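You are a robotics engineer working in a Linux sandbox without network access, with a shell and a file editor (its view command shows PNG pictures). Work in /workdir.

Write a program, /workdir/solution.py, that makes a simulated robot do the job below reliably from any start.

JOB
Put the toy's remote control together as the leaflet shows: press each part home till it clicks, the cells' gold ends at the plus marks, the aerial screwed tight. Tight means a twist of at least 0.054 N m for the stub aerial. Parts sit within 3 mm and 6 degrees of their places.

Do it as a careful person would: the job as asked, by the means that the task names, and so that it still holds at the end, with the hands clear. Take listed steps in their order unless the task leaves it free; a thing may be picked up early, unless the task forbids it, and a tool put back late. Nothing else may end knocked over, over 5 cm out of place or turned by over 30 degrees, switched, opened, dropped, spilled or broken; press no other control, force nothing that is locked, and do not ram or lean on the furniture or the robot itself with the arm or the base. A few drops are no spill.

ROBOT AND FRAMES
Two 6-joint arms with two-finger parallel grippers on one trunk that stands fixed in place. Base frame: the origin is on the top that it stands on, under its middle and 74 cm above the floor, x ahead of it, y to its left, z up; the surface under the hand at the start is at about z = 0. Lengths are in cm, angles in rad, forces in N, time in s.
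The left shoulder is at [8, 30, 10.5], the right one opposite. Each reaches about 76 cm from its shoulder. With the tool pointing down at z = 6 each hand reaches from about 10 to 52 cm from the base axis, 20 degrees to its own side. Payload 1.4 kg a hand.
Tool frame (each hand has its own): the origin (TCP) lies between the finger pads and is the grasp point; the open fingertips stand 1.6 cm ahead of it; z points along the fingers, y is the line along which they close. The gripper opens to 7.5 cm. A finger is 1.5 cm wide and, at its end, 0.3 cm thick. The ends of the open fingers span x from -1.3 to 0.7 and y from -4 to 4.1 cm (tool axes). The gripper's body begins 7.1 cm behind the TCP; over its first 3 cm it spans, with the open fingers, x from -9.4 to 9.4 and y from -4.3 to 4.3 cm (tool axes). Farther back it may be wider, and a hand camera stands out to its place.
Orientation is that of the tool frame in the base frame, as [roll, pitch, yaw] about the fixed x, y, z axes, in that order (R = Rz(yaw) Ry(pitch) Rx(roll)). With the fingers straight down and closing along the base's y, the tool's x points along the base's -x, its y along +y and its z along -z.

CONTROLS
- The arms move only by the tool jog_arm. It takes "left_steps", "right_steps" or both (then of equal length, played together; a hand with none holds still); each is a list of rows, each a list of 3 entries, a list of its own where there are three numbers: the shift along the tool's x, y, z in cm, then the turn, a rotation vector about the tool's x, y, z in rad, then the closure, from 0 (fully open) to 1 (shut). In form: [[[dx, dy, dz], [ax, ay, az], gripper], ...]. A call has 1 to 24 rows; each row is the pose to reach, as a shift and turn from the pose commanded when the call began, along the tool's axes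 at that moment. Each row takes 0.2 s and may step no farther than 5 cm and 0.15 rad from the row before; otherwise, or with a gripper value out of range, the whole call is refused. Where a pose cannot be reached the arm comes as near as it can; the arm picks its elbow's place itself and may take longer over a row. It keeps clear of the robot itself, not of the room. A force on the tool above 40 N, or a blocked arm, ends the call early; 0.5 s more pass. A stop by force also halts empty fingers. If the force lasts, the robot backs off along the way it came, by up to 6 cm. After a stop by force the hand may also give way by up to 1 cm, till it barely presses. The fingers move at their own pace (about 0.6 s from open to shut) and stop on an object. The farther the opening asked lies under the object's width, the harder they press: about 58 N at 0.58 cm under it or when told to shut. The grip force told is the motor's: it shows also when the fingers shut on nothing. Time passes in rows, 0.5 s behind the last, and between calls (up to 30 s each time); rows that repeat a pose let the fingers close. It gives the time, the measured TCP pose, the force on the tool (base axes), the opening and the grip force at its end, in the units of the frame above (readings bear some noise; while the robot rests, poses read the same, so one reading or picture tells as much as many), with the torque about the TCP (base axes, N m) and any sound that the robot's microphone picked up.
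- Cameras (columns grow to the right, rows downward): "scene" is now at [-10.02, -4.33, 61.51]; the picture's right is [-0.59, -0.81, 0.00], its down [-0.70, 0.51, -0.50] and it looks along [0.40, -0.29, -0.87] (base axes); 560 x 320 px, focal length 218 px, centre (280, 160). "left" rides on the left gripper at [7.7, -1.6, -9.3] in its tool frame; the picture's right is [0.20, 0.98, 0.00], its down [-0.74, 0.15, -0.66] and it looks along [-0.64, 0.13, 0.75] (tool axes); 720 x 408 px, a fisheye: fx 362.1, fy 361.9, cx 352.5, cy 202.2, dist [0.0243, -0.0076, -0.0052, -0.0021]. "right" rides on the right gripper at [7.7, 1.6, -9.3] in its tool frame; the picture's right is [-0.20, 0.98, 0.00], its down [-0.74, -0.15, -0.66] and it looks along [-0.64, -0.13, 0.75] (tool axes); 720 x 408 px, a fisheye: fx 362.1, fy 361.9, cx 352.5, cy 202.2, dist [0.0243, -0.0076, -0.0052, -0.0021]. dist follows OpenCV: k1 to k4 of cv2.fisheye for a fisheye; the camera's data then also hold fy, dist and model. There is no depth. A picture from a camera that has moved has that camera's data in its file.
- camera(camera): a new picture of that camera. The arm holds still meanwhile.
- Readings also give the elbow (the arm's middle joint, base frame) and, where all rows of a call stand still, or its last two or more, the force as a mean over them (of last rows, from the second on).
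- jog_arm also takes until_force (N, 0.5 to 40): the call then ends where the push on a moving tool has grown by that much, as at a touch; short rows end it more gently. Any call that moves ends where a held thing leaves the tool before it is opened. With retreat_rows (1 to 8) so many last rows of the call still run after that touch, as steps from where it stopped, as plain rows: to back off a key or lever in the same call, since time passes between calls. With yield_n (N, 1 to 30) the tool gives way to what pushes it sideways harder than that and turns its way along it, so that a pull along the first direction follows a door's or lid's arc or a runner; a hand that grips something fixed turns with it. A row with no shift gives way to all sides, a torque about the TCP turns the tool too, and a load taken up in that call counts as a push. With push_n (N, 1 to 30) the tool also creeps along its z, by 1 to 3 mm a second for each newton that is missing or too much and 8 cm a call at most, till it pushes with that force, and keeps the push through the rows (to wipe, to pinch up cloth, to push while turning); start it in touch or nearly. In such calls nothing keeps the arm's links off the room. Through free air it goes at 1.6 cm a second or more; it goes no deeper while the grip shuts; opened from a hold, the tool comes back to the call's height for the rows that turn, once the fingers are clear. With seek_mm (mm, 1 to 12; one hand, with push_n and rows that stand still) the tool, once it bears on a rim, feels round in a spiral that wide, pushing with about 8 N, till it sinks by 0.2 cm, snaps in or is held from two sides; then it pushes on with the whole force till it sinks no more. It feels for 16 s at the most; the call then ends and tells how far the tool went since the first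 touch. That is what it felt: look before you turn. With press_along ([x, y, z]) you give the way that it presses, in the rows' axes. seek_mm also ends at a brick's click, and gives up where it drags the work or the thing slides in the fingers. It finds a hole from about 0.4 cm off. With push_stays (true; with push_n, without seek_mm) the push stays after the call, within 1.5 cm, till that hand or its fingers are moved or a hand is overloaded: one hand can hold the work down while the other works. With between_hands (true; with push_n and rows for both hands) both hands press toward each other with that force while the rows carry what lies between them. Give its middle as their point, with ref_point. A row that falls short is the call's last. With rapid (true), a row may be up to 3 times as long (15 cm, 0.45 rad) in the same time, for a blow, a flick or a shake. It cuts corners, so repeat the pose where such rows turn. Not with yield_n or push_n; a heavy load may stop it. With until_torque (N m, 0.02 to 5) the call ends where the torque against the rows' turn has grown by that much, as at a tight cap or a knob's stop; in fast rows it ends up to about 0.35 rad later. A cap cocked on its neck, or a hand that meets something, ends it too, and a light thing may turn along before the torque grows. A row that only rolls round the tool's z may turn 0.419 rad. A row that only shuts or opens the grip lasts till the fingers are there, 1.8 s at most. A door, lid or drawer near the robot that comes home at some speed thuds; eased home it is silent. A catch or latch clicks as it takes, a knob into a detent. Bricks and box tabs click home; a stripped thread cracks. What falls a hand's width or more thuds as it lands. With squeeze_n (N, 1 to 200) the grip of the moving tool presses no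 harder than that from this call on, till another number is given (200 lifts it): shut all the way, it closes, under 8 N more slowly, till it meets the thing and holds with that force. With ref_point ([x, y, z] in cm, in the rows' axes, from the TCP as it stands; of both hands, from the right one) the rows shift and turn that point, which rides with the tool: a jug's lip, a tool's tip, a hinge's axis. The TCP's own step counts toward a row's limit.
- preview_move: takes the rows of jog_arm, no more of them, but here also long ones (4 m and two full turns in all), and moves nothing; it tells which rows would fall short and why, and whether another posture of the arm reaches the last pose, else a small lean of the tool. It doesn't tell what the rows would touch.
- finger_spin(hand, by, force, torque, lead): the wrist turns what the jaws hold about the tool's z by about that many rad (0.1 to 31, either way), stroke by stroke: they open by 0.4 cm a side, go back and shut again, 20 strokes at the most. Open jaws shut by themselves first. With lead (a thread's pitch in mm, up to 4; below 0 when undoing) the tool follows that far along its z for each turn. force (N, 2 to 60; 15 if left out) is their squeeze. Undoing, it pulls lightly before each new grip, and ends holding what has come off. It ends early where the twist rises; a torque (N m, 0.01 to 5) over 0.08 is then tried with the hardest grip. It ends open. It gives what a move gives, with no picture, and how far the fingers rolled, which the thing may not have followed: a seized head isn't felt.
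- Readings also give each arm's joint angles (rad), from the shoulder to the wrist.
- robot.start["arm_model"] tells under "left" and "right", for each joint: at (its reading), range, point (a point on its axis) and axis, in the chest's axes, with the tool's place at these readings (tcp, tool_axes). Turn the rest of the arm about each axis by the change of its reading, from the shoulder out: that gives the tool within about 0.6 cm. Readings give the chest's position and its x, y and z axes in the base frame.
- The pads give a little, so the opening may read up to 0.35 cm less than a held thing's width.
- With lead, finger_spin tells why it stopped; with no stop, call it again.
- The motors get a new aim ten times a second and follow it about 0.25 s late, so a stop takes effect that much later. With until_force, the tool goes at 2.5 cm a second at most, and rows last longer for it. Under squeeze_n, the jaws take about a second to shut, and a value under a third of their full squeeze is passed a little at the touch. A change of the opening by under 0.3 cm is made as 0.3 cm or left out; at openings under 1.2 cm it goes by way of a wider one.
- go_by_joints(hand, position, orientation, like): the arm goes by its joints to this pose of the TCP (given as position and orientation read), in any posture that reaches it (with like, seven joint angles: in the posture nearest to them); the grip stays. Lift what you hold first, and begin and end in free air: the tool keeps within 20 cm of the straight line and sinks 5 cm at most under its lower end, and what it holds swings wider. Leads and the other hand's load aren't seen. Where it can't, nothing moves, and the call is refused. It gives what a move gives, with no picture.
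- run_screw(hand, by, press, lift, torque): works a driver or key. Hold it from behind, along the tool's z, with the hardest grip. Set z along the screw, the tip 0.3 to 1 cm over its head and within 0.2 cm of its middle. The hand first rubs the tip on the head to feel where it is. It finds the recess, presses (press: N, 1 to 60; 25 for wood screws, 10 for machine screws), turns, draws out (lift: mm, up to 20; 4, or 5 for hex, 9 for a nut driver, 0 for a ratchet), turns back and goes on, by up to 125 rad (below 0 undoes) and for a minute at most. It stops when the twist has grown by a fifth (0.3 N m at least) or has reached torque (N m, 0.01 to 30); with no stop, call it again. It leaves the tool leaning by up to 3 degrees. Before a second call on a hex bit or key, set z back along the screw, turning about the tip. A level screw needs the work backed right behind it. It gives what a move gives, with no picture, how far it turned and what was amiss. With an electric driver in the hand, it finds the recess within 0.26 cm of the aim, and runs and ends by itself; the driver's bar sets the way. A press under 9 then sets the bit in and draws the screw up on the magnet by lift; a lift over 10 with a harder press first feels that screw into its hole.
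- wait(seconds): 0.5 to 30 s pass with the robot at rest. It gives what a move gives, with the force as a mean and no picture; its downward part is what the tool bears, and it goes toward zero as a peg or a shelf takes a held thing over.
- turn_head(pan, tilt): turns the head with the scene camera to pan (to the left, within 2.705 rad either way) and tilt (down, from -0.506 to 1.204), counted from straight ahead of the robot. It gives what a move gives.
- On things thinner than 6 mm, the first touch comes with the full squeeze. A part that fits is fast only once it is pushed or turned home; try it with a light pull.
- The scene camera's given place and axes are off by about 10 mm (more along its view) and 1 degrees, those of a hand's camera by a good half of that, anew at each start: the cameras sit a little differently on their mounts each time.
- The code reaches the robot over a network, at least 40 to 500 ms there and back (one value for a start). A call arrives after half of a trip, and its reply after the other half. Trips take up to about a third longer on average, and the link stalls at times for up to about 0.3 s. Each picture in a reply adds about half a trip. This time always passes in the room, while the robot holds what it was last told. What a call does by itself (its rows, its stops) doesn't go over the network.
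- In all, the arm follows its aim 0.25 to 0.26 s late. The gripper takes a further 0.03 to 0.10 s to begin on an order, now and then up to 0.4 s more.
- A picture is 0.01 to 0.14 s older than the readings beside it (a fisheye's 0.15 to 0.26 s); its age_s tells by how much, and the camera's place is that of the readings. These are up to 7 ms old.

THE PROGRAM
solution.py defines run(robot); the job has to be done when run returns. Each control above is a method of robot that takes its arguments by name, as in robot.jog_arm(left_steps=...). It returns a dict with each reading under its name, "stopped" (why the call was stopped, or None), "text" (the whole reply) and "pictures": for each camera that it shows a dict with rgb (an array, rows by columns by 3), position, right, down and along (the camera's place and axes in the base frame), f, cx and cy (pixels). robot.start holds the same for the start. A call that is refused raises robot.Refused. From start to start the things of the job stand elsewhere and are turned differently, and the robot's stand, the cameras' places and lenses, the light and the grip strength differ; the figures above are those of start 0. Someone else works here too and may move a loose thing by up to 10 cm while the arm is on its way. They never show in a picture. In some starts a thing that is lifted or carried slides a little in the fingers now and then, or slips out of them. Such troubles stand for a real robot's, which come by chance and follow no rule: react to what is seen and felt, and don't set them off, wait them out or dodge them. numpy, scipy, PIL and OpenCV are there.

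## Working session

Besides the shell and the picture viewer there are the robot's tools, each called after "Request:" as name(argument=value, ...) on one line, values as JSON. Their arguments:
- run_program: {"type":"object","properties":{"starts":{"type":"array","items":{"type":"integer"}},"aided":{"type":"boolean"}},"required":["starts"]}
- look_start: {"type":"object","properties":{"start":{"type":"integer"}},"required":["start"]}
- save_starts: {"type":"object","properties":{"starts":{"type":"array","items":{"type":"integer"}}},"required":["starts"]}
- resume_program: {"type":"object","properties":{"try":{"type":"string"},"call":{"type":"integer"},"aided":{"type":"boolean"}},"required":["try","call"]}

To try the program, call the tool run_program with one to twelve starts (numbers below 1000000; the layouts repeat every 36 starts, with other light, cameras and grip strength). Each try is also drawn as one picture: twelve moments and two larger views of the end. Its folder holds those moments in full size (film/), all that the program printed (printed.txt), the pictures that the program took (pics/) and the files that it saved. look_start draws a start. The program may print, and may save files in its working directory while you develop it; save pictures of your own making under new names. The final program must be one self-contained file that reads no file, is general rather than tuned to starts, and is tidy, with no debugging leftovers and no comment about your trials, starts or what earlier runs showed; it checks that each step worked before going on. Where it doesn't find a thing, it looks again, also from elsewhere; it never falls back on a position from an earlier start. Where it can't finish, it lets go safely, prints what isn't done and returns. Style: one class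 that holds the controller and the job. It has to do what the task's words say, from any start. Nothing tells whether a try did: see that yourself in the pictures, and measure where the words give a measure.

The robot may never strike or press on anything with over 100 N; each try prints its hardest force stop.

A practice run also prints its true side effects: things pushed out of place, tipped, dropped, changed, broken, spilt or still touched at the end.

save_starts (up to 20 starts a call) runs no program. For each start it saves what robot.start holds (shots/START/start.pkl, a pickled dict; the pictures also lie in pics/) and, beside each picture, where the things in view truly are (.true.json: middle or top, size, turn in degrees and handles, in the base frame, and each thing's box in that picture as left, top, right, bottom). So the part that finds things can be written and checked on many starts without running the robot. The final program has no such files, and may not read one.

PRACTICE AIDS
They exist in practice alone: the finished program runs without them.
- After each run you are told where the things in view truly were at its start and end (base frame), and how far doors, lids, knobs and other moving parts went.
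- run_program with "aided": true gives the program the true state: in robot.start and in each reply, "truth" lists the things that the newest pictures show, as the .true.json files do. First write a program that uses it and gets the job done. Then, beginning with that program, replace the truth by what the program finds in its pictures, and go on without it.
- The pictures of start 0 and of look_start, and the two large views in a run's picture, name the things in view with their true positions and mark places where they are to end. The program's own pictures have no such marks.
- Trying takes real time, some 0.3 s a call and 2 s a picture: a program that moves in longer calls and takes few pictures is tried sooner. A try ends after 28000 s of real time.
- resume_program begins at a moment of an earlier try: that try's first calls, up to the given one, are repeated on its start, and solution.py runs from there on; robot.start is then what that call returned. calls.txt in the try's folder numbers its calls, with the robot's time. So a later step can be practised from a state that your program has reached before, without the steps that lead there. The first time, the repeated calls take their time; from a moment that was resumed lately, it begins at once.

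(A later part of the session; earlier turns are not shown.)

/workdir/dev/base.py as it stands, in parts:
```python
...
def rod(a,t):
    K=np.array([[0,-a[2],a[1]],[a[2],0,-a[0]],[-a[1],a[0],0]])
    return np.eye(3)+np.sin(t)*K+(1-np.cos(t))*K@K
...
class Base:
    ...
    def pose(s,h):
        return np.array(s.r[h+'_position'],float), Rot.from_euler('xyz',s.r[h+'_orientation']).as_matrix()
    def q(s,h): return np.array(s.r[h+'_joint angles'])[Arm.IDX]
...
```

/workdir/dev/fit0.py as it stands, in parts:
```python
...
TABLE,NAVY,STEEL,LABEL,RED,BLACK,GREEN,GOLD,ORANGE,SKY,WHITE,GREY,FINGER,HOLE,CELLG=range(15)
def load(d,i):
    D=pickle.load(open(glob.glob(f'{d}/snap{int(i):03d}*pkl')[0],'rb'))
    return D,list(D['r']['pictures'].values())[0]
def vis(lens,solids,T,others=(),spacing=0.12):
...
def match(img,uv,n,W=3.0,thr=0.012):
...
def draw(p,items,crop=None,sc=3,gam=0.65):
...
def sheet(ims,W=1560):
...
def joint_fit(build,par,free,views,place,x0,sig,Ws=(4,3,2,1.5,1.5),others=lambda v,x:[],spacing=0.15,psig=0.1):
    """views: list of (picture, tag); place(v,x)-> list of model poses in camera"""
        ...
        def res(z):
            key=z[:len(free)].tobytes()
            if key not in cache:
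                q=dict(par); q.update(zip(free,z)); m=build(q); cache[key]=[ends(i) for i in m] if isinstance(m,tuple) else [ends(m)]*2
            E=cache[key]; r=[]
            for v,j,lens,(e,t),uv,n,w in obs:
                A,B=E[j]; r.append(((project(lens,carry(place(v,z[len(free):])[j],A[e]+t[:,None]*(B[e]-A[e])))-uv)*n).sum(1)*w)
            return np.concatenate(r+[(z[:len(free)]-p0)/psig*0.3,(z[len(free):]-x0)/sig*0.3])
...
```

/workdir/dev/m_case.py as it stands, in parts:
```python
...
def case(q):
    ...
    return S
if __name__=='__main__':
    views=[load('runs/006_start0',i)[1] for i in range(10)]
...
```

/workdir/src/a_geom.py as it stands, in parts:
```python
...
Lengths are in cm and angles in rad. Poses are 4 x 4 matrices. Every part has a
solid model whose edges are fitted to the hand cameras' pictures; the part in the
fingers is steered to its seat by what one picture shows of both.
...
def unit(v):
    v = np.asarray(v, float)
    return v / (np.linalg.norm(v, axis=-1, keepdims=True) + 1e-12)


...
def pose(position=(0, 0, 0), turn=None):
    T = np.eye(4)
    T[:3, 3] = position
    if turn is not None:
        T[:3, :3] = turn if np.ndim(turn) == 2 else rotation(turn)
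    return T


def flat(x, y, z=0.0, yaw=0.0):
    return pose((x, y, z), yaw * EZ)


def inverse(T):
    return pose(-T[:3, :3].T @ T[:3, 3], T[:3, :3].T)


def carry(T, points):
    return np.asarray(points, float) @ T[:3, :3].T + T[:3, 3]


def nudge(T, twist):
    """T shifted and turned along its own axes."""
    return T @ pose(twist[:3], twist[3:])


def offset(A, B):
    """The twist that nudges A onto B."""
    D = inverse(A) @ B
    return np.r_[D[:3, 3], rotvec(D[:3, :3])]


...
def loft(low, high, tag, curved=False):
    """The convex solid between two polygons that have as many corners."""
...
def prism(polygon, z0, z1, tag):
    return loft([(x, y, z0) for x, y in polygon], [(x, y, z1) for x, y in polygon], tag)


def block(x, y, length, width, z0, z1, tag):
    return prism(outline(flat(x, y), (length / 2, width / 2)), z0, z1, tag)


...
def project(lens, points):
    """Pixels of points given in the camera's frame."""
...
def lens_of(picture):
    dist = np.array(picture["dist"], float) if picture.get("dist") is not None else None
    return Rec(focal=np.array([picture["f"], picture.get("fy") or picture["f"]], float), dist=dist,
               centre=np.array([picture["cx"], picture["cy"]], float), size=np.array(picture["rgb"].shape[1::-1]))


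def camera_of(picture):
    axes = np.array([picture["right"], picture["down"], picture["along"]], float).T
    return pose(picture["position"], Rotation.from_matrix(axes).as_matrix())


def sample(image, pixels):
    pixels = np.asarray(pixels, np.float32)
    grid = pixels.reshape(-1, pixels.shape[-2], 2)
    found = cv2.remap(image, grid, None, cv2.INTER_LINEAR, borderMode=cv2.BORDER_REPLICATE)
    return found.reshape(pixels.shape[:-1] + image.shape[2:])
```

Request:
run_program(starts=[3,6,21,25,32,35], aided=true)

```text
start 3: the program ran to its end; ended at 245 s after 193 calls; force stops 0; side effects: none; picture: runs/008_start3/film.png
truly, at the start (base frame, cm): remote control case middle [28.4, -9.0, 1.7], turned 103.0 degrees; horn button middle [35.4, -23.2, 0.9], turned 109.0 degrees; battery cell middle [33.7, 15.8, 0.7], turned 147.0 degrees; battery cell middle [45.8, 15.3, 0.7], turned 71.0 degrees; circuit board middle [23.7, 23.2, 2.0], turned -69.0 degrees; lever switch middle [29.7, -21.1, 1.0], turned -51.0 degrees; lever switch middle [21.8, 2.4, 1.0], turned -39.0 degrees; radio module middle [36.7, -27.6, 0.5], turned -155.0 degrees; face cover middle [25.3, -36.3, 0.7], turned 93.0 degrees; stub aerial middle [20.3, 14.6, 4.2], turned -69.0 degrees; battery cover middle [39.6, -8.9, 0.6], turned 66.0 degrees; parts rest middle [21.1, 21.1, 0.8], turned -69.0 degrees; remote control leaflet middle [61.0, -0.7, 13.3], turned -89.0 degrees; core pin holder middle [31.0, 71.5, 1.0], turned -90.0 degrees
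truly, at the end (base frame, cm): remote control case middle [28.4, -9.0, 1.7], turned 103.0 degrees; horn button middle [40.8, -22.7, 0.9], turned 89.0 degrees; battery cell middle [33.7, 15.8, 0.7], turned 147.0 degrees; battery cell middle [45.8, 15.3, 0.7], turned 71.0 degrees; circuit board middle [23.7, 23.2, 2.0], turned -69.0 degrees; lever switch middle [29.7, -21.1, 1.0], turned -51.0 degrees; lever switch middle [21.8, 2.4, 1.0], turned -39.0 degrees; radio module middle [36.7, -27.6, 0.5], turned -155.0 degrees; face cover middle [25.3, -36.3, 0.7], turned 93.0 degrees; lever knob middle [20.9, -14.3, 0.6], turned -11.0 degrees; lever knob middle [13.0, -35.1, 0.6], turned -104.0 degrees; stub aerial middle [20.3, 14.6, 4.2], turned -69.0 degrees; battery cover middle [39.6, -8.9, 0.6], turned 66.0 degrees; parts rest middle [21.1, 21.1, 0.8], turned -69.0 degrees
skip remote-control-case 0.5981266572171284 -0.1529806488552779

start 6: the program ran to its end; ended at 250 s after 180 calls; force stops 0; side effects: none; picture: runs/008_start6/film.png
truly, at the start (base frame, cm): remote control case middle [34.8, -11.3, 1.7], turned 161.0 degrees; horn button middle [41.9, -30.6, 0.9], turned 179.0 degrees; battery cell middle [10.8, 10.3, 0.7], turned 93.0 degrees; battery cell middle [23.6, 23.3, 0.7], turned -90.0 degrees; circuit board middle [34.7, 8.0, 2.0], turned -91.0 degrees; lever switch middle [34.2, -45.6, 1.0], turned 33.0 degrees; lever switch middle [46.1, -17.7, 1.0], turned 61.0 degrees; radio module middle [14.2, -9.5, 0.5], turned 159.0 degrees; face cover middle [31.7, -33.7, 0.7], turned 130.0 degrees; stub aerial middle [28.4, 1.3, 4.2], turned -91.0 degrees; battery cover middle [44.8, 6.4, 0.6], turned -96.0 degrees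; remote control leaflet middle [60.3, -14.0, 13.3], turned -90.0 degrees; parts rest middle [31.5, 7.0, 0.8], turned -91.0 degrees; core pin holder middle [31.0, 61.5, 1.0], turned -90.0 degrees
truly, at the end (base frame, cm): remote control case middle [34.8, -11.3, 1.7], turned 161.0 degrees; horn button middle [41.9, -30.6, 0.9], turned 179.0 degrees; battery cell middle [10.8, 10.3, 0.7], turned 93.0 degrees; battery cell middle [23.6, 23.3, 0.7], turned -90.0 degrees; circuit board middle [34.7, 8.0, 2.0], turned -91.0 degrees; lever switch middle [34.2, -45.6, 1.0], turned 33.0 degrees; lever switch middle [46.1, -17.7, 1.0], turned 61.0 degrees; radio module middle [14.2, -9.5, 0.5], turned 159.0 degrees; face cover middle [31.7, -33.7, 0.7], turned 130.0 degrees; lever knob middle [16.7, -46.9, 0.6], turned 55.0 degrees; lever knob middle [13.3, -41.3, 0.6], turned -19.0 degrees; stub aerial middle [28.4, 1.3, 4.2], turned -91.0 degrees; battery cover middle [44.8, 6.4, 0.6], turned -96.0 degrees; core pin holder middle [31.0, 61.5, 1.0], turned -90.0 degrees; parts rest middle [31.5, 7.0, 0.8], turned -91.0 degrees; remote control leaflet middle [60.3, -14.0, 13.3], turned -90.0 degrees

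start 21: the program ran to its end; ended at 224 s after 193 calls; force stops 0; side effects: none; picture: runs/008_start21/film.png
truly, at the start (base frame, cm): remote control case middle [19.9, -3.0, 1.7], turned 104.0 degrees; horn button middle [24.1, -41.9, 0.9], turned 22.0 degrees; battery cell middle [23.8, 32.0, 0.7], turned 5.0 degrees; battery cell middle [16.3, 16.6, 0.7], turned -86.0 degrees; circuit board middle [32.7, 20.0, 2.0], turned -90.0 degrees; lever switch middle [18.0, -19.3, 1.0], turned -115.0 degrees; lever switch middle [29.6, -9.3, 1.0], turned -160.0 degrees; radio module middle [25.8, -16.1, 0.5], turned 62.0 degrees; face cover middle [40.4, -31.8, 0.7], turned -4.0 degrees; lever knob middle [22.4, -22.7, 0.6], turned -48.0 degrees; lever knob middle [24.3, -31.2, 0.6], turned 77.0 degrees; stub aerial middle [26.5, 13.2, 4.2], turned -90.0 degrees; battery cover middle [41.7, 2.2, 0.6], turned 75.0 degrees; parts rest middle [29.5, 19.0, 0.8], turned -90.0 degrees; remote control leaflet middle [60.8, -5.5, 13.3], turned -87.0 degrees; core pin holder middle [31.0, 71.5, 1.0], turned -90.0 degrees
truly, at the end (base frame, cm): remote control case middle [19.9, -3.0, 1.7], turned 104.0 degrees; horn button middle [24.1, -41.9, 0.9], turned 22.0 degrees; battery cell middle [30.2, 28.4, 0.7], turned 3.0 degrees; battery cell middle [16.3, 16.6, 0.7], turned -86.0 degrees; circuit board middle [32.7, 20.0, 2.0], turned -90.0 degrees; lever switch middle [18.0, -19.3, 1.0], turned -115.0 degrees; lever switch middle [29.6, -9.3, 1.0], turned -160.0 degrees; radio module middle [25.8, -16.1, 0.5], turned 62.0 degrees; face cover middle [40.4, -31.8, 0.7], turned -4.0 degrees; lever knob middle [22.4, -22.7, 0.6], turned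 -48.0 degrees; lever knob middle [24.3, -31.2, 0.6], turned 77.0 degrees; stub aerial middle [26.5, 13.2, 4.2], turned -90.0 degrees; battery cover middle [41.7, 2.2, 0.6], turned 75.0 degrees; parts rest middle [29.5, 19.0, 0.8], turned -90.0 degrees; core pin holder middle [31.0, 71.5, 1.0], turned -90.0 degrees
skip battery-cover 0.9478705608868141 -0.2977770983651327

start 25: the program ran to its end; ended at 228 s after 201 calls; force stops 0; side effects: none; picture: runs/008_start25/film.png
truly, at the start (base frame, cm): remote control case middle [32.3, 6.2, 1.7], turned -4.0 degrees; horn button middle [37.1, -27.5, 0.9], turned -15.0 degrees; battery cell middle [16.2, 31.4, 0.7], turned -97.0 degrees; battery cell middle [23.2, 28.0, 0.7], turned -129.0 degrees; circuit board middle [39.9, 28.1, 2.0], turned -86.0 degrees; lever switch middle [26.0, -36.6, 1.0], turned 26.0 degrees; lever switch middle [45.4, -3.3, 1.0], turned -114.0 degrees; radio module middle [16.6, -20.1, 0.5], turned 58.0 degrees; face cover middle [17.8, -0.4, 0.7], turned -85.0 degrees; lever knob middle [28.5, -1.9, 0.6], turned -68.0 degrees; lever knob middle [37.9, -17.6, 0.6], turned 11.0 degrees; stub aerial middle [34.2, 21.0, 4.2], turned -86.0 degrees; battery cover middle [39.4, -9.2, 0.6], turned -175.0 degrees; parts rest middle [36.8, 26.9, 0.8], turned -86.0 degrees; remote control leaflet middle [60.9, -6.9, 13.3], turned -89.0 degrees
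truly, at the end (base frame, cm): remote control case middle [32.3, 6.2, 1.7], turned -4.0 degrees; horn button middle [42.9, -29.4, 0.9], turned -35.0 degrees; battery cell middle [16.2, 31.4, 0.7], turned -97.0 degrees; battery cell middle [23.2, 28.0, 0.7], turned -129.0 degrees; circuit board middle [39.9, 28.1, 2.0], turned -86.0 degrees; lever switch middle [26.0, -36.6, 1.0], turned 26.0 degrees; lever switch middle [45.4, -3.3, 1.0], turned -114.0 degrees; radio module middle [16.6, -20.1, 0.5], turned 58.0 degrees; face cover middle [17.8, -0.4, 0.7], turned -85.0 degrees; lever knob middle [28.5, -1.9, 0.6], turned -68.0 degrees; lever knob middle [37.9, -17.6, 0.6], turned 11.0 degrees; stub aerial middle [34.2, 21.0, 4.2], turned -86.0 degrees; battery cover middle [39.4, -9.2, 0.6], turned -175.0 degrees; parts rest middle [36.8, 26.9, 0.8], turned -86.0 degrees; remote control leaflet middle [60.9, -6.9, 13.3], turned -89.0 degrees
skip remote-control-case 1.14565229738252 -0.12723091353306107

start 32: the program ran to its end; ended at 166 s after 148 calls; force stops 0; side effects: none; picture: runs/008_start32/film.png
truly, at the start (base frame, cm): remote control case middle [22.9, -12.8, 1.7], turned 106.0 degrees; horn button middle [25.2, -24.8, 0.9], turned 128.0 degrees; battery cell middle [6.4, 7.4, 0.7], turned -58.0 degrees; battery cell middle [31.1, 21.3, 0.7], turned 132.0 degrees; circuit board middle [36.8, 6.4, 2.0], turned -105.0 degrees; lever switch middle [13.5, 0.6, 1.0], turned 11.0 degrees; lever switch middle [37.5, -11.3, 1.0], turned -139.0 degrees; radio module middle [19.0, -36.6, 0.5], turned -130.0 degrees; face cover middle [35.9, -50.7, 0.7], turned 167.0 degrees; lever knob middle [33.6, -24.3, 0.6], turned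 -83.0 degrees; stub aerial middle [29.1, 1.4, 4.2], turned -105.0 degrees; battery cover middle [44.8, -21.0, 0.6], turned -113.0 degrees; parts rest middle [33.4, 6.3, 0.8], turned -105.0 degrees; remote control leaflet middle [61.2, -5.4, 13.3], turned -87.0 degrees; core pin holder middle [31.0, 61.5, 1.0], turned -90.0 degrees
truly, at the end (base frame, cm): remote control case middle [22.9, -12.8, 1.7], turned 106.0 degrees; horn button middle [25.2, -24.8, 0.9], turned 128.0 degrees; battery cell middle [6.4, 7.4, 0.7], turned -58.0 degrees; battery cell middle [31.1, 21.3, 0.7], turned 132.0 degrees; circuit board middle [36.8, 6.4, 2.0], turned -105.0 degrees; lever switch middle [13.5, 0.6, 1.0], turned 11.0 degrees; lever switch middle [37.5, -11.3, 1.0], turned -139.0 degrees; radio module middle [19.0, -36.6, 0.5], turned -130.0 degrees; face cover middle [35.9, -50.7, 0.7], turned 167.0 degrees; lever knob middle [13.4, -45.3, 0.6], turned -69.0 degrees; lever knob middle [33.6, -24.3, 0.6], turned -83.0 degrees; stub aerial middle [29.1, 1.4, 4.2], turned -105.0 degrees; battery cover middle [44.8, -21.0, 0.6], turned -113.0 degrees; core pin holder middle [31.0, 61.5, 1.0], turned -90.0 degrees; parts rest middle [33.4, 6.3, 0.8], turned -105.0 degrees
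skip parts-rest -0.40834057545706404 -0.15033620889675428
skip parts-rest -0.39734261680759164 -0.1846186727625

start 35: the program ran to its end; ended at 245 s after 173 calls; force stops 0; side effects: none; picture: runs/008_start35/film.png
truly, at the start (base frame, cm): remote control case middle [29.2, 10.7, 1.7], turned -26.0 degrees; horn button middle [48.1, -21.7, 0.9], turned 38.0 degrees; battery cell middle [38.2, 30.8, 0.7], turned -154.0 degrees; battery cell middle [34.3, 42.3, 0.7], turned 133.0 degrees; circuit board middle [32.7, 30.0, 2.0], turned -90.0 degrees; lever switch middle [16.3, 3.4, 1.0], turned -141.0 degrees; lever switch middle [41.0, 0.0, 1.0], turned 100.0 degrees; radio module middle [35.7, -25.7, 0.5], turned -84.0 degrees; face cover middle [24.3, -15.2, 0.7], turned -54.0 degrees; lever knob middle [36.9, -15.2, 0.6], turned -15.0 degrees; lever knob middle [27.1, 1.4, 0.6], turned 5.0 degrees; stub aerial middle [26.5, 23.2, 4.2], turned -90.0 degrees; battery cover middle [43.0, 14.8, 0.6], turned -106.0 degrees; parts rest middle [29.5, 29.0, 0.8], turned -90.0 degrees; remote control leaflet middle [60.3, 12.3, 13.3], turned -95.0 degrees
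truly, at the end (base frame, cm): remote control case middle [29.2, 10.7, 1.7], turned -26.0 degrees; horn button middle [48.1, -21.7, 0.9], turned 38.0 degrees; battery cell middle [38.2, 30.8, 0.7], turned -154.0 degrees; battery cell middle [34.3, 42.3, 0.7], turned 133.0 degrees; circuit board middle [32.7, 30.0, 2.0], turned -90.0 degrees; lever switch middle [16.3, 3.4, 1.0], turned -141.0 degrees; lever switch middle [41.0, 0.0, 1.0], turned 100.0 degrees; radio module middle [30.4, -25.4, 0.5], turned -84.0 degrees; face cover middle [24.3, -15.2, 0.7], turned -54.0 degrees; lever knob middle [36.9, -15.2, 0.6], turned -15.0 degrees; lever knob middle [27.1, 1.4, 0.6], turned 5.0 degrees; stub aerial middle [26.5, 23.2, 4.2], turned -90.0 degrees; battery cover middle [43.0, 14.8, 0.6], turned -106.0 degrees; parts rest middle [29.5, 29.0, 0.8], turned -90.0 degrees; remote control leaflet middle [60.3, 12.3, 13.3], turned -95.0 degrees
```

```bash
cd /workdir; for d in runs/0{08,09,10,11,12,13}*; do echo $d $(ls $d/*.pkl | wc -l) $(stat -c %y $d/film.png); done
```

```text
runs/008_start21 50 1970-01-01 00:00:00.000000000 +0000
runs/008_start25 52 1970-01-01 00:00:00.000000000 +0000
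runs/008_start3 50 1970-01-01 00:00:00.000000000 +0000
runs/008_start32 39 1970-01-01 00:00:00.000000000 +0000
runs/008_start35 45 1970-01-01 00:00:00.000000000 +0000
runs/008_start6 47 1970-01-01 00:00:00.000000000 +0000
runs/009* 0
runs/010* 0
runs/011* 0
runs/012* 0
runs/013* 0ls: cannot access 'runs/009*/*.pkl': No such file or directory
stat: cannot statx 'runs/009*/film.png': No such file or directory
ls: cannot access 'runs/010*/*.pkl': No such file or directory
stat: cannot statx 'runs/010*/film.png': No such file or directory
ls: cannot access 'runs/011*/*.pkl': No such file or directory
stat: cannot statx 'runs/011*/film.png': No such file or directory
ls: cannot access 'runs/012*/*.pkl': No such file or directory
stat: cannot statx 'runs/012*/film.png': No such file or directory
ls: cannot access 'runs/013*/*.pkl': No such file or directory
stat: cannot statx 'runs/013*/film.png': No such file or directory
```

```bash
cd /workdir; cat > dev/m_all.py <<'EOF'
exec(open('/workdir/dev/m_case.py').read().split("if __name__")[0])
PC=pickle.load(open('/workdir/dev/case.pkl','rb'))[0]
def face(q):
    q=Rec(**q); H=q.H
    S=[block(0,0,15,q.W,0,H,ORANGE),rod(q.sx,0,q.sr,H,H+.005,HOLE),rod(0,0,q.br,H,H+.005,HOLE)]+[rod(g*q.lx,0,q.lr,H,H+.005,HOLE) for g in(1,-1)]
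    for g in (1,-1):
        S+=[prism([(q.lx+g*q.a1,0),(q.lx+g*q.a0,q.aw),(q.lx+g*q.a0,-q.aw)],H,H+.005,BLACK),prism([(-q.lx,g*q.a1),(-q.lx+q.aw,g*q.a0),(-q.lx-q.aw,g*q.a0)],H,H+.005,BLACK)]
    return S
def lid(q): return [block(0,0,15,q['W'],0,q['H'],NAVY)]
def board(q):
    q=Rec(**q); t=q.t
    S=[block(0,0,12.2,q.W,0,t,GREEN),block(q.cx,0,q.cl,q.cw,t,q.cH,WHITE),rod(0,0,q.br,t,q.bH,BLACK)]
    for g in (1,-1):
        S+=[rod(g*q.hx,0,q.hr,t,t+.005,HOLE),rod(q.mx,g*q.my,q.pr,t,q.pH,STEEL)]+[rod(g*q.lx+i*q.px,j*q.py,q.pr,t,q.pH,STEEL) for i in(1,-1) for j in (1,-1)]
    return S
def rest(q):
    q=Rec(**q)
    return [block(0,0,16,q.W,0,q.H,GREY)]
def switch(q):
    q=Rec(**q)
    return [block(0,0,2,q.W,0,q.H,WHITE),rod(0,0,q.br,q.H,q.bH,BLACK,q.bt),rod(0,0,q.lr,q.bH,q.lH,STEEL)]+[rod(i*q.px,j*q.py,q.hr,-.005,0,HOLE) for i in(1,-1) for j in (1,-1)]
def button(q):
    q=Rec(**q); return [rod(0,0,q.R,0,q.h,RED),rod(0,0,q.r,q.h,q.h2,RED),rod(0,0,q.r,q.h2,1.8,RED,q.rt)]
def module(q): return [block(0,0,q['L'],2.6,0,q['H'],SKY)]
def knob(q):
    q=Rec(**q); return [rod(0,0,0.75,0,q.h,BLACK),rod(0,0,0.75,q.h,q.H,BLACK,q.rt)]
def cell(q):
    q=Rec(**q); return [rod(0,0,q.r,-2.5,q.g,CELLG),rod(0,0,q.r,q.g,q.e,GOLD),rod(0,0,q.n,q.e,2.5,STEEL)]
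def aerial(q):
    q=Rec(**q); return [rod(0,0,q.R,0,q.h,BLACK),rod(0,0,q.R,q.h,q.h2,BLACK,q.r),rod(0,0,q.r,q.h2,q.h3,BLACK,q.r2),rod(0,0,q.b*.7,7.2-2*q.b,7.2-1.5*q.b,RED,q.b),rod(0,0,q.b,7.2-1.5*q.b,7.2-.5*q.b,RED),rod(0,0,q.b,7.2-.5*q.b,7.2,RED,q.b*.5)]
def fing(g):
    out=[]
    for s in (1,-1):
        rings=[(1.7,-.7,.35,0,.25),(-1.5,-1.8,.8,0,.9),(-7,-5,1.4,0,2.6)]
        R=[[(x0,s*(g/2+y0),z),(x1,s*(g/2+y0),z),(x1,s*(g/2+y1),z),(x0,s*(g/2+y1),z)] for z,x0,x1,y0,y1 in rings]
        out+=[loft(a,b,FINGER) for a,b in zip(R,R[1:])]
    return out
MOD={'remote-control-case':(case,PC),'face-cover':(face,dict(W=3.8,H=1.4,sx=6.88,sr=.28,br=.65,lx=4.2,lr=.65,a0=1.0,a1=1.5,aw=.28)),'battery-cover':(lid,dict(W=2.4,H=1.2)),
'parts-rest':(rest,dict(W=12.4,H=0.6)),
'circuit-board':(board,dict(W=2.9,t=.16,cx=1.9,cl=1.5,cw=2.0,cH=1.1,br=.2,bH=.7,hx=5.62,hr=.22,mx=-2.0,my=.7,pr=.15,pH=.65,lx=4.2,px=.55,py=.55)),
'lever-switch':(switch,dict(W=2.0,H=.9,br=.5,bt=.35,bH=1.15,lr=.2,lH=2.7,px=.55,py=.55,hr=.18)),'horn-button':(button,dict(R=.82,h=.6,r=.55,h2=1.65,rt=.42)),
'radio-module':(module,dict(L=1.3,H=.9)),'lever-knob':(knob,dict(h=1.0,H=1.2,rt=.6)),'battery-cell':(cell,dict(r=.71,g=1.0,e=2.4,n=.25)),
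'stub-aerial':(aerial,dict(R=.7,h=1.5,h2=1.9,r=.35,r2=.25,h3=6.6,b=.35))}
def true_pose(t,flip=0):
    n=t['name']; x,y,z=t['centre']; a=np.radians(t['yaw'])+flip*PI
    if 'switch' in n: return flat(x,y,1,a)@pose(turn=PI/2*EX)@pose((0,0,-1.35))
    if 'cell' in n: return flat(x,y,z,a)@pose(turn=PI/2*EY)
    return flat(x,y,t['foot_top_z'][0],a)
def tool_of(r,h): return pose(r[h+'_position'],Rotation.from_euler('xyz',r[h+'_orientation']).as_matrix())
def snaps(name,runs):
    for f in sorted(sum([glob.glob(f'/workdir/runs/{r}/snap*_{name}.pkl') for r in runs],[])):
        D=pickle.load(open(f,'rb')); h,p=list(D['r']['pictures'].items())[0]
        yield f,h,p,D
def coarse(p,M,T,others,span=70):
    lens=lens_of(p); img=cv2.GaussianBlur(np.sqrt(p['rgb'].astype(np.float32)/255),(0,0),1.5)
    G=np.dstack([cv2.Sobel(img,-1,1,0),cv2.Sobel(img,-1,0,1)])/8
    best=(-1,T)
    for it,(sp,st,yaws,ds) in enumerate(((span,3,(0,),(-.05,0,.05)),(9,1.5,(-.04,-.02,0,.02,.04),(-.04,-.02,0,.02,.04)))):
      T=best[1]; best=(-1,T)
      P,_,_,a,b,Dv=vis(lens,M,T,others,0.1); k=np.flatnonzero(a!=b); k=k[::max(1,len(k)//150)]; P,Dv=P[k],Dv[k]
      if len(P)<10: return -1,T
      c=carry(T,P.mean(0)); z=unit(c); u=unit(np.cross(EY,z)); v=np.cross(z,u)
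      g=np.arange(-sp,sp+.1,st)/362; A,B=[i.ravel() for i in np.meshgrid(g,g)]
      Rs=Rotation.from_rotvec(A[:,None]*u+B[:,None]*v).as_matrix()
      for yw in yaws:
        for d in ds:
          T1=pose(c*(1+d))@pose(turn=yw*z)@pose(-c)@T; X=carry(T1,P); uv0=project(lens,X); t=unit(project(lens,X+.01*Dv@T1[:3,:3].T)-uv0)
          uv=project(lens,np.einsum('rij,pj->rpi',Rs,X)); gx=sample(np.ascontiguousarray(G[...,:3]),uv); gy=sample(np.ascontiguousarray(G[...,3:]),uv)
          s=np.minimum(np.linalg.norm(gx*t[:,1,None]-gy*t[:,0,None],axis=2)-np.linalg.norm(gx*t[:,0,None]+gy*t[:,1,None],axis=2),0.025).mean(1)/0.025
          j=s.argmax()
          if s[j]>best[0]:
              T2=pose(turn=Rs[j])@T1; T2=pose(T2[:3,3]+T2[:3,:3]@P.mean(0)-T1[:3,:3]@P.mean(0),T1[:3,:3]); best=(s[j],T2)
    return best
def refine(p,M,T,others,Ws=(5,4,3,2,1.5),sig=(1,1,1,.05,.05,.05)):
    lens=lens_of(p); img=np.sqrt(p['rgb'].astype(np.float32)/255); T0=T
    for W in Ws:
        P,uv,n,a,b,_=vis(lens,M,T,others,0.12); off,w=match(img,uv,n,W); w=w*np.where(a!=b,1,0.5); tg=uv+off[:,None]*n
        s=least_squares(lambda x:np.r_[((project(lens,carry(nudge(T,x),P))-tg)*n).sum(1)*w,offset(T0,nudge(T,x))/sig*.5],np.zeros(6),loss='cauchy',f_scale=W/4,max_nfev=8); T=nudge(T,s.x)
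    k=a!=b
    return T,np.mean((abs(off[k])<0.9)&(w[k]>0.1))
if __name__=='__main__':
    out=[]
    for name in sys.argv[1:]:
        build,par=MOD[name]; M=build(par); res=[]
        for f,h,p,D in snaps('circuit-board' if 'aerial' in name else name,['008_*']):
            C=camera_of(p); fg=[(fing(7.5),inverse(C)@tool_of(D['prev'],h))]; lens=lens_of(p)
            ts=[t for t in D['r']['truth'] if t['name'].replace(' ','-')==name]
            if not ts: continue
            t=min(ts,key=lambda t:np.linalg.norm(project(lens,carry(inverse(C),t['centre']))-(352,110)))
            if np.linalg.norm(project(lens,carry(inverse(C),t['centre']))-(352,110))>(60 if 'aerial' not in name else 300): continue
            sc,T=coarse(p,M,inverse(C)@true_pose(t),fg)
            if sc<0: continue
            T,q=refine(p,M,T,fg); res.append(dict(f=f,h=h,T=T,q=q,true=true_pose(t),sc=sc))
        print(name,len(res),np.round([r['q'] for r in res],2))
        pickle.dump(res,open(f'/workdir/dev/fit_{name}.pkl','wb'))
EOF
export OMP_NUM_THREADS=1; time (python3 dev/m_all.py remote-control-case lever-switch horn-button radio-module lever-knob & python3 dev/m_all.py face-cover battery-cover parts-rest circuit-board battery-cell stub-aerial; wait)
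```

```text
face-cover 24 [0.77 0.86 0.85 0.77 0.75 0.84 0.75 0.82 0.79 0.77 0.82 0.82 0.84 0.74
 0.8  0.79 0.69 0.79 0.74 0.75 0.82 0.83 0.7  0.72]
battery-cover 23 [0.96 0.95 0.97 0.93 0.99 0.48 0.99 0.93 0.92 0.98 0.98 0.99 0.97 0.94
 0.96 1.   0.99 0.98 0.95 0.97 0.99 0.97 0.99]
parts-rest 30 [0.95 0.93 0.97 0.72 0.63 0.88 0.74 0.91 0.95 0.97 0.73 0.96 0.86 0.89
 0.71 0.95 0.96 0.63 0.97 0.81 0.89 0.92 0.71 0.78 0.91 0.91 0.75 0.76
 0.72 0.82]
circuit-board 18 [0.72 0.74 0.8  0.79 0.8  0.81 0.81 0.79 0.38 0.8  0.75 0.75 0.81 0.78
 0.7  0.59 0.75 0.72]
battery-cell 16 [0.87 0.54 0.78 0.57 0.76 0.39 0.6  0.69 0.89 0.63 0.84 0.82 0.51 0.86
 0.86 0.65]
stub-aerial 11 [0.86 1.   0.87 1.   0.96 0.6  0.5  0.94 0.98 0.97 0.25]
remote-control-case 70 [0.9  0.85 0.88 0.87 0.85 0.86 0.87 0.9  0.84 0.86 0.94 0.92 0.92 0.88
 0.88 0.87 0.53 0.72 0.7  0.58 0.87 0.49 0.63 0.9  0.88 0.87 0.87 0.82
 0.83 0.91 0.94 0.92 0.9  0.88 0.85 0.85 0.86 0.86 0.88 0.94 0.96 0.92
 0.87 0.87 0.85 0.86 0.86 0.85 0.86 0.86 0.86 0.89 0.91 0.79 0.85 0.84
 0.89 0.86 0.92 0.94 0.9  0.94 0.68 0.9  0.88 0.83 0.76 0.86 0.83 0.8 ]
lever-switch 18 [0.72 0.78 0.75 0.84 0.79 0.77 0.86 0.81 0.8  0.73 0.81 0.8  0.78 0.72
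 0.71 0.83 0.79 0.88]
horn-button 8 [0.98 0.86 0.93 0.89 0.96 0.99 0.98 0.92]
radio-module 6 [1.   1.   1.   0.98 0.87 0.92]
lever-knob 14 [0.98 0.95 1.   0.98 0.98 0.98 1.   1.   0.99 0.97 1.   1.   0.95 1.  ]
real	0m51.788s
user	1m38.612s
sys	0m2.243s
```

```bash
cd /workdir; cat > dev/m_ref.py <<'EOF'
exec(open('/workdir/dev/m_all.py').read().split("if __name__")[0])
ims=[]
for name in sys.argv[1:]:
    build,par=MOD[name]; R=sorted(pickle.load(open(f'dev/fit_{name}.pkl','rb')),key=lambda r:-r['q'])[:14]; R=[r for r in R if r['q']>0.68]
    Ds=[pickle.load(open(r['f'],'rb')) for r in R]; views=[D['r']['pictures'][r['h']] for D,r in zip(Ds,R)]
    fg=[[(fing(7.5),inverse(camera_of(p))@tool_of(D['prev'],r['h']))] for p,D,r in zip(views,Ds,R)]
    place=lambda v,x:[nudge(R[v]['T'],x[6*v:6*v+6])]
    print(name)
    par,x=joint_fit(build,par,list(par),views,place,np.zeros(6*len(R)),np.tile([1,1,1,.03,.03,.03],len(R)),Ws=(4,3,2.5,2,1.5),others=lambda v,x:fg[v],spacing=0.12)
    pickle.dump(par,open(f'dev/par_{name}.pkl','wb'))
    for v in (0,len(R)//2,len(R)-1):
        uv=vis(lens_of(views[v]),build(par),place(v,x)[0],fg[v],0.04)[1]; sc=min(3.5,500/(np.ptp(uv,axis=0).max()+24))
        ims.append(draw(views[v],[uv],sc=sc if 'board' not in name else 3))
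cv2.imwrite(f'pics/ref_{sys.argv[1]}.png',sheet(ims))
EOF
export OMP_NUM_THREADS=1; (python3 dev/m_ref.py lever-switch horn-button radio-module lever-knob battery-cell stub-aerial >/tmp/a & python3 dev/m_ref.py circuit-board face-cover battery-cover parts-rest >/tmp/b; wait); grep -v '^W' /tmp/a /tmp/b
```

```text
Traceback (most recent call last):
  File "/workdir/dev/m_ref.py", line 1, in <module>
    exec(open('/workdir/dev/m_all.py').read().split("if __name__")[0])
    ~~~~^^^^^^^^^^^^^^^^^^^^^^^^^^^^^^^^^^^^^^^^^^^^^^^^^^^^^^^^^^^^^^
  File "<string>", line 1
    exec(open('/workdir/dev/m_case.py').read().split("
                                                     ^
SyntaxError: unterminated string literal (detected at line 1)
Traceback (most recent call last):
  File "/workdir/dev/m_ref.py", line 1, in <module>
    exec(open('/workdir/dev/m_all.py').read().split("if __name__")[0])
    ~~~~^^^^^^^^^^^^^^^^^^^^^^^^^^^^^^^^^^^^^^^^^^^^^^^^^^^^^^^^^^^^^^
  File "<string>", line 1
    exec(open('/workdir/dev/m_case.py').read().split("
                                                     ^
SyntaxError: unterminated string literal (detected at line 1)
```

View /workdir/pics/ref_lever-switch.png

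```text
The path /workdir/pics/ref_lever-switch.png does not exist. Please provide a valid path.
```

View /workdir/pics/ref_circuit-board.png

```text
The path /workdir/pics/ref_circuit-board.png does not exist. Please provide a valid path.
```

```bash
cd /workdir; sed -i '1s/.*/exec(open("\/workdir\/dev\/m_all.py").read().rsplit("if __name__",1)[0])/' dev/m_ref.py; export OMP_NUM_THREADS=1; (python3 dev/m_ref.py lever-switch horn-button radio-module lever-knob battery-cell stub-aerial >/tmp/a & python3 dev/m_ref.py circuit-board face-cover battery-cover parts-rest >/tmp/b; wait); grep -hv '^W' /tmp/a /tmp/b
```

```text
lever-switch
{'W': 1.982, 'H': 0.905, 'br': 0.513, 'bt': 0.231, 'bH': 1.21, 'lr': 0.198, 'lH': 2.584, 'px': 0.494, 'py': 0.505, 'hr': 0.195}
horn-button
{'R': 0.814, 'h': 0.537, 'r': 0.578, 'h2': 1.576, 'rt': 0.46}
radio-module
{'L': 1.311, 'H': 0.846}
lever-knob
{'h': 0.967, 'H': 1.148, 'rt': 0.613}
battery-cell
{'r': 0.706, 'g': 1.0, 'e': 2.414, 'n': 0.215}
stub-aerial
{'R': 0.596, 'h': 1.245, 'h2': 1.794, 'r': 0.291, 'r2': 0.188, 'h3': 6.642, 'b': 0.27}
circuit-board
{'W': 2.9, 't': 0.016, 'cx': 1.901, 'cl': 1.623, 'cw': 1.785, 'cH': 0.941, 'br': 0.194, 'bH': 0.487, 'hx': 5.585, 'hr': 0.186, 'mx': -1.887, 'my': 0.702, 'pr': 0.125, 'pH': 0.566, 'lx': 4.098, 'px': 0.5, 'py': 0.501}
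face-cover
{'W': 3.821, 'H': 1.37, 'sx': 6.808, 'sr': 0.265, 'br': 0.624, 'lx': 4.109, 'lr': 0.61, 'a0': 1.024, 'a1': 1.507, 'aw': 0.263}
battery-cover
{'W': 2.333, 'H': 1.187}
parts-rest
{'W': 12.373, 'H': 0.0}
```

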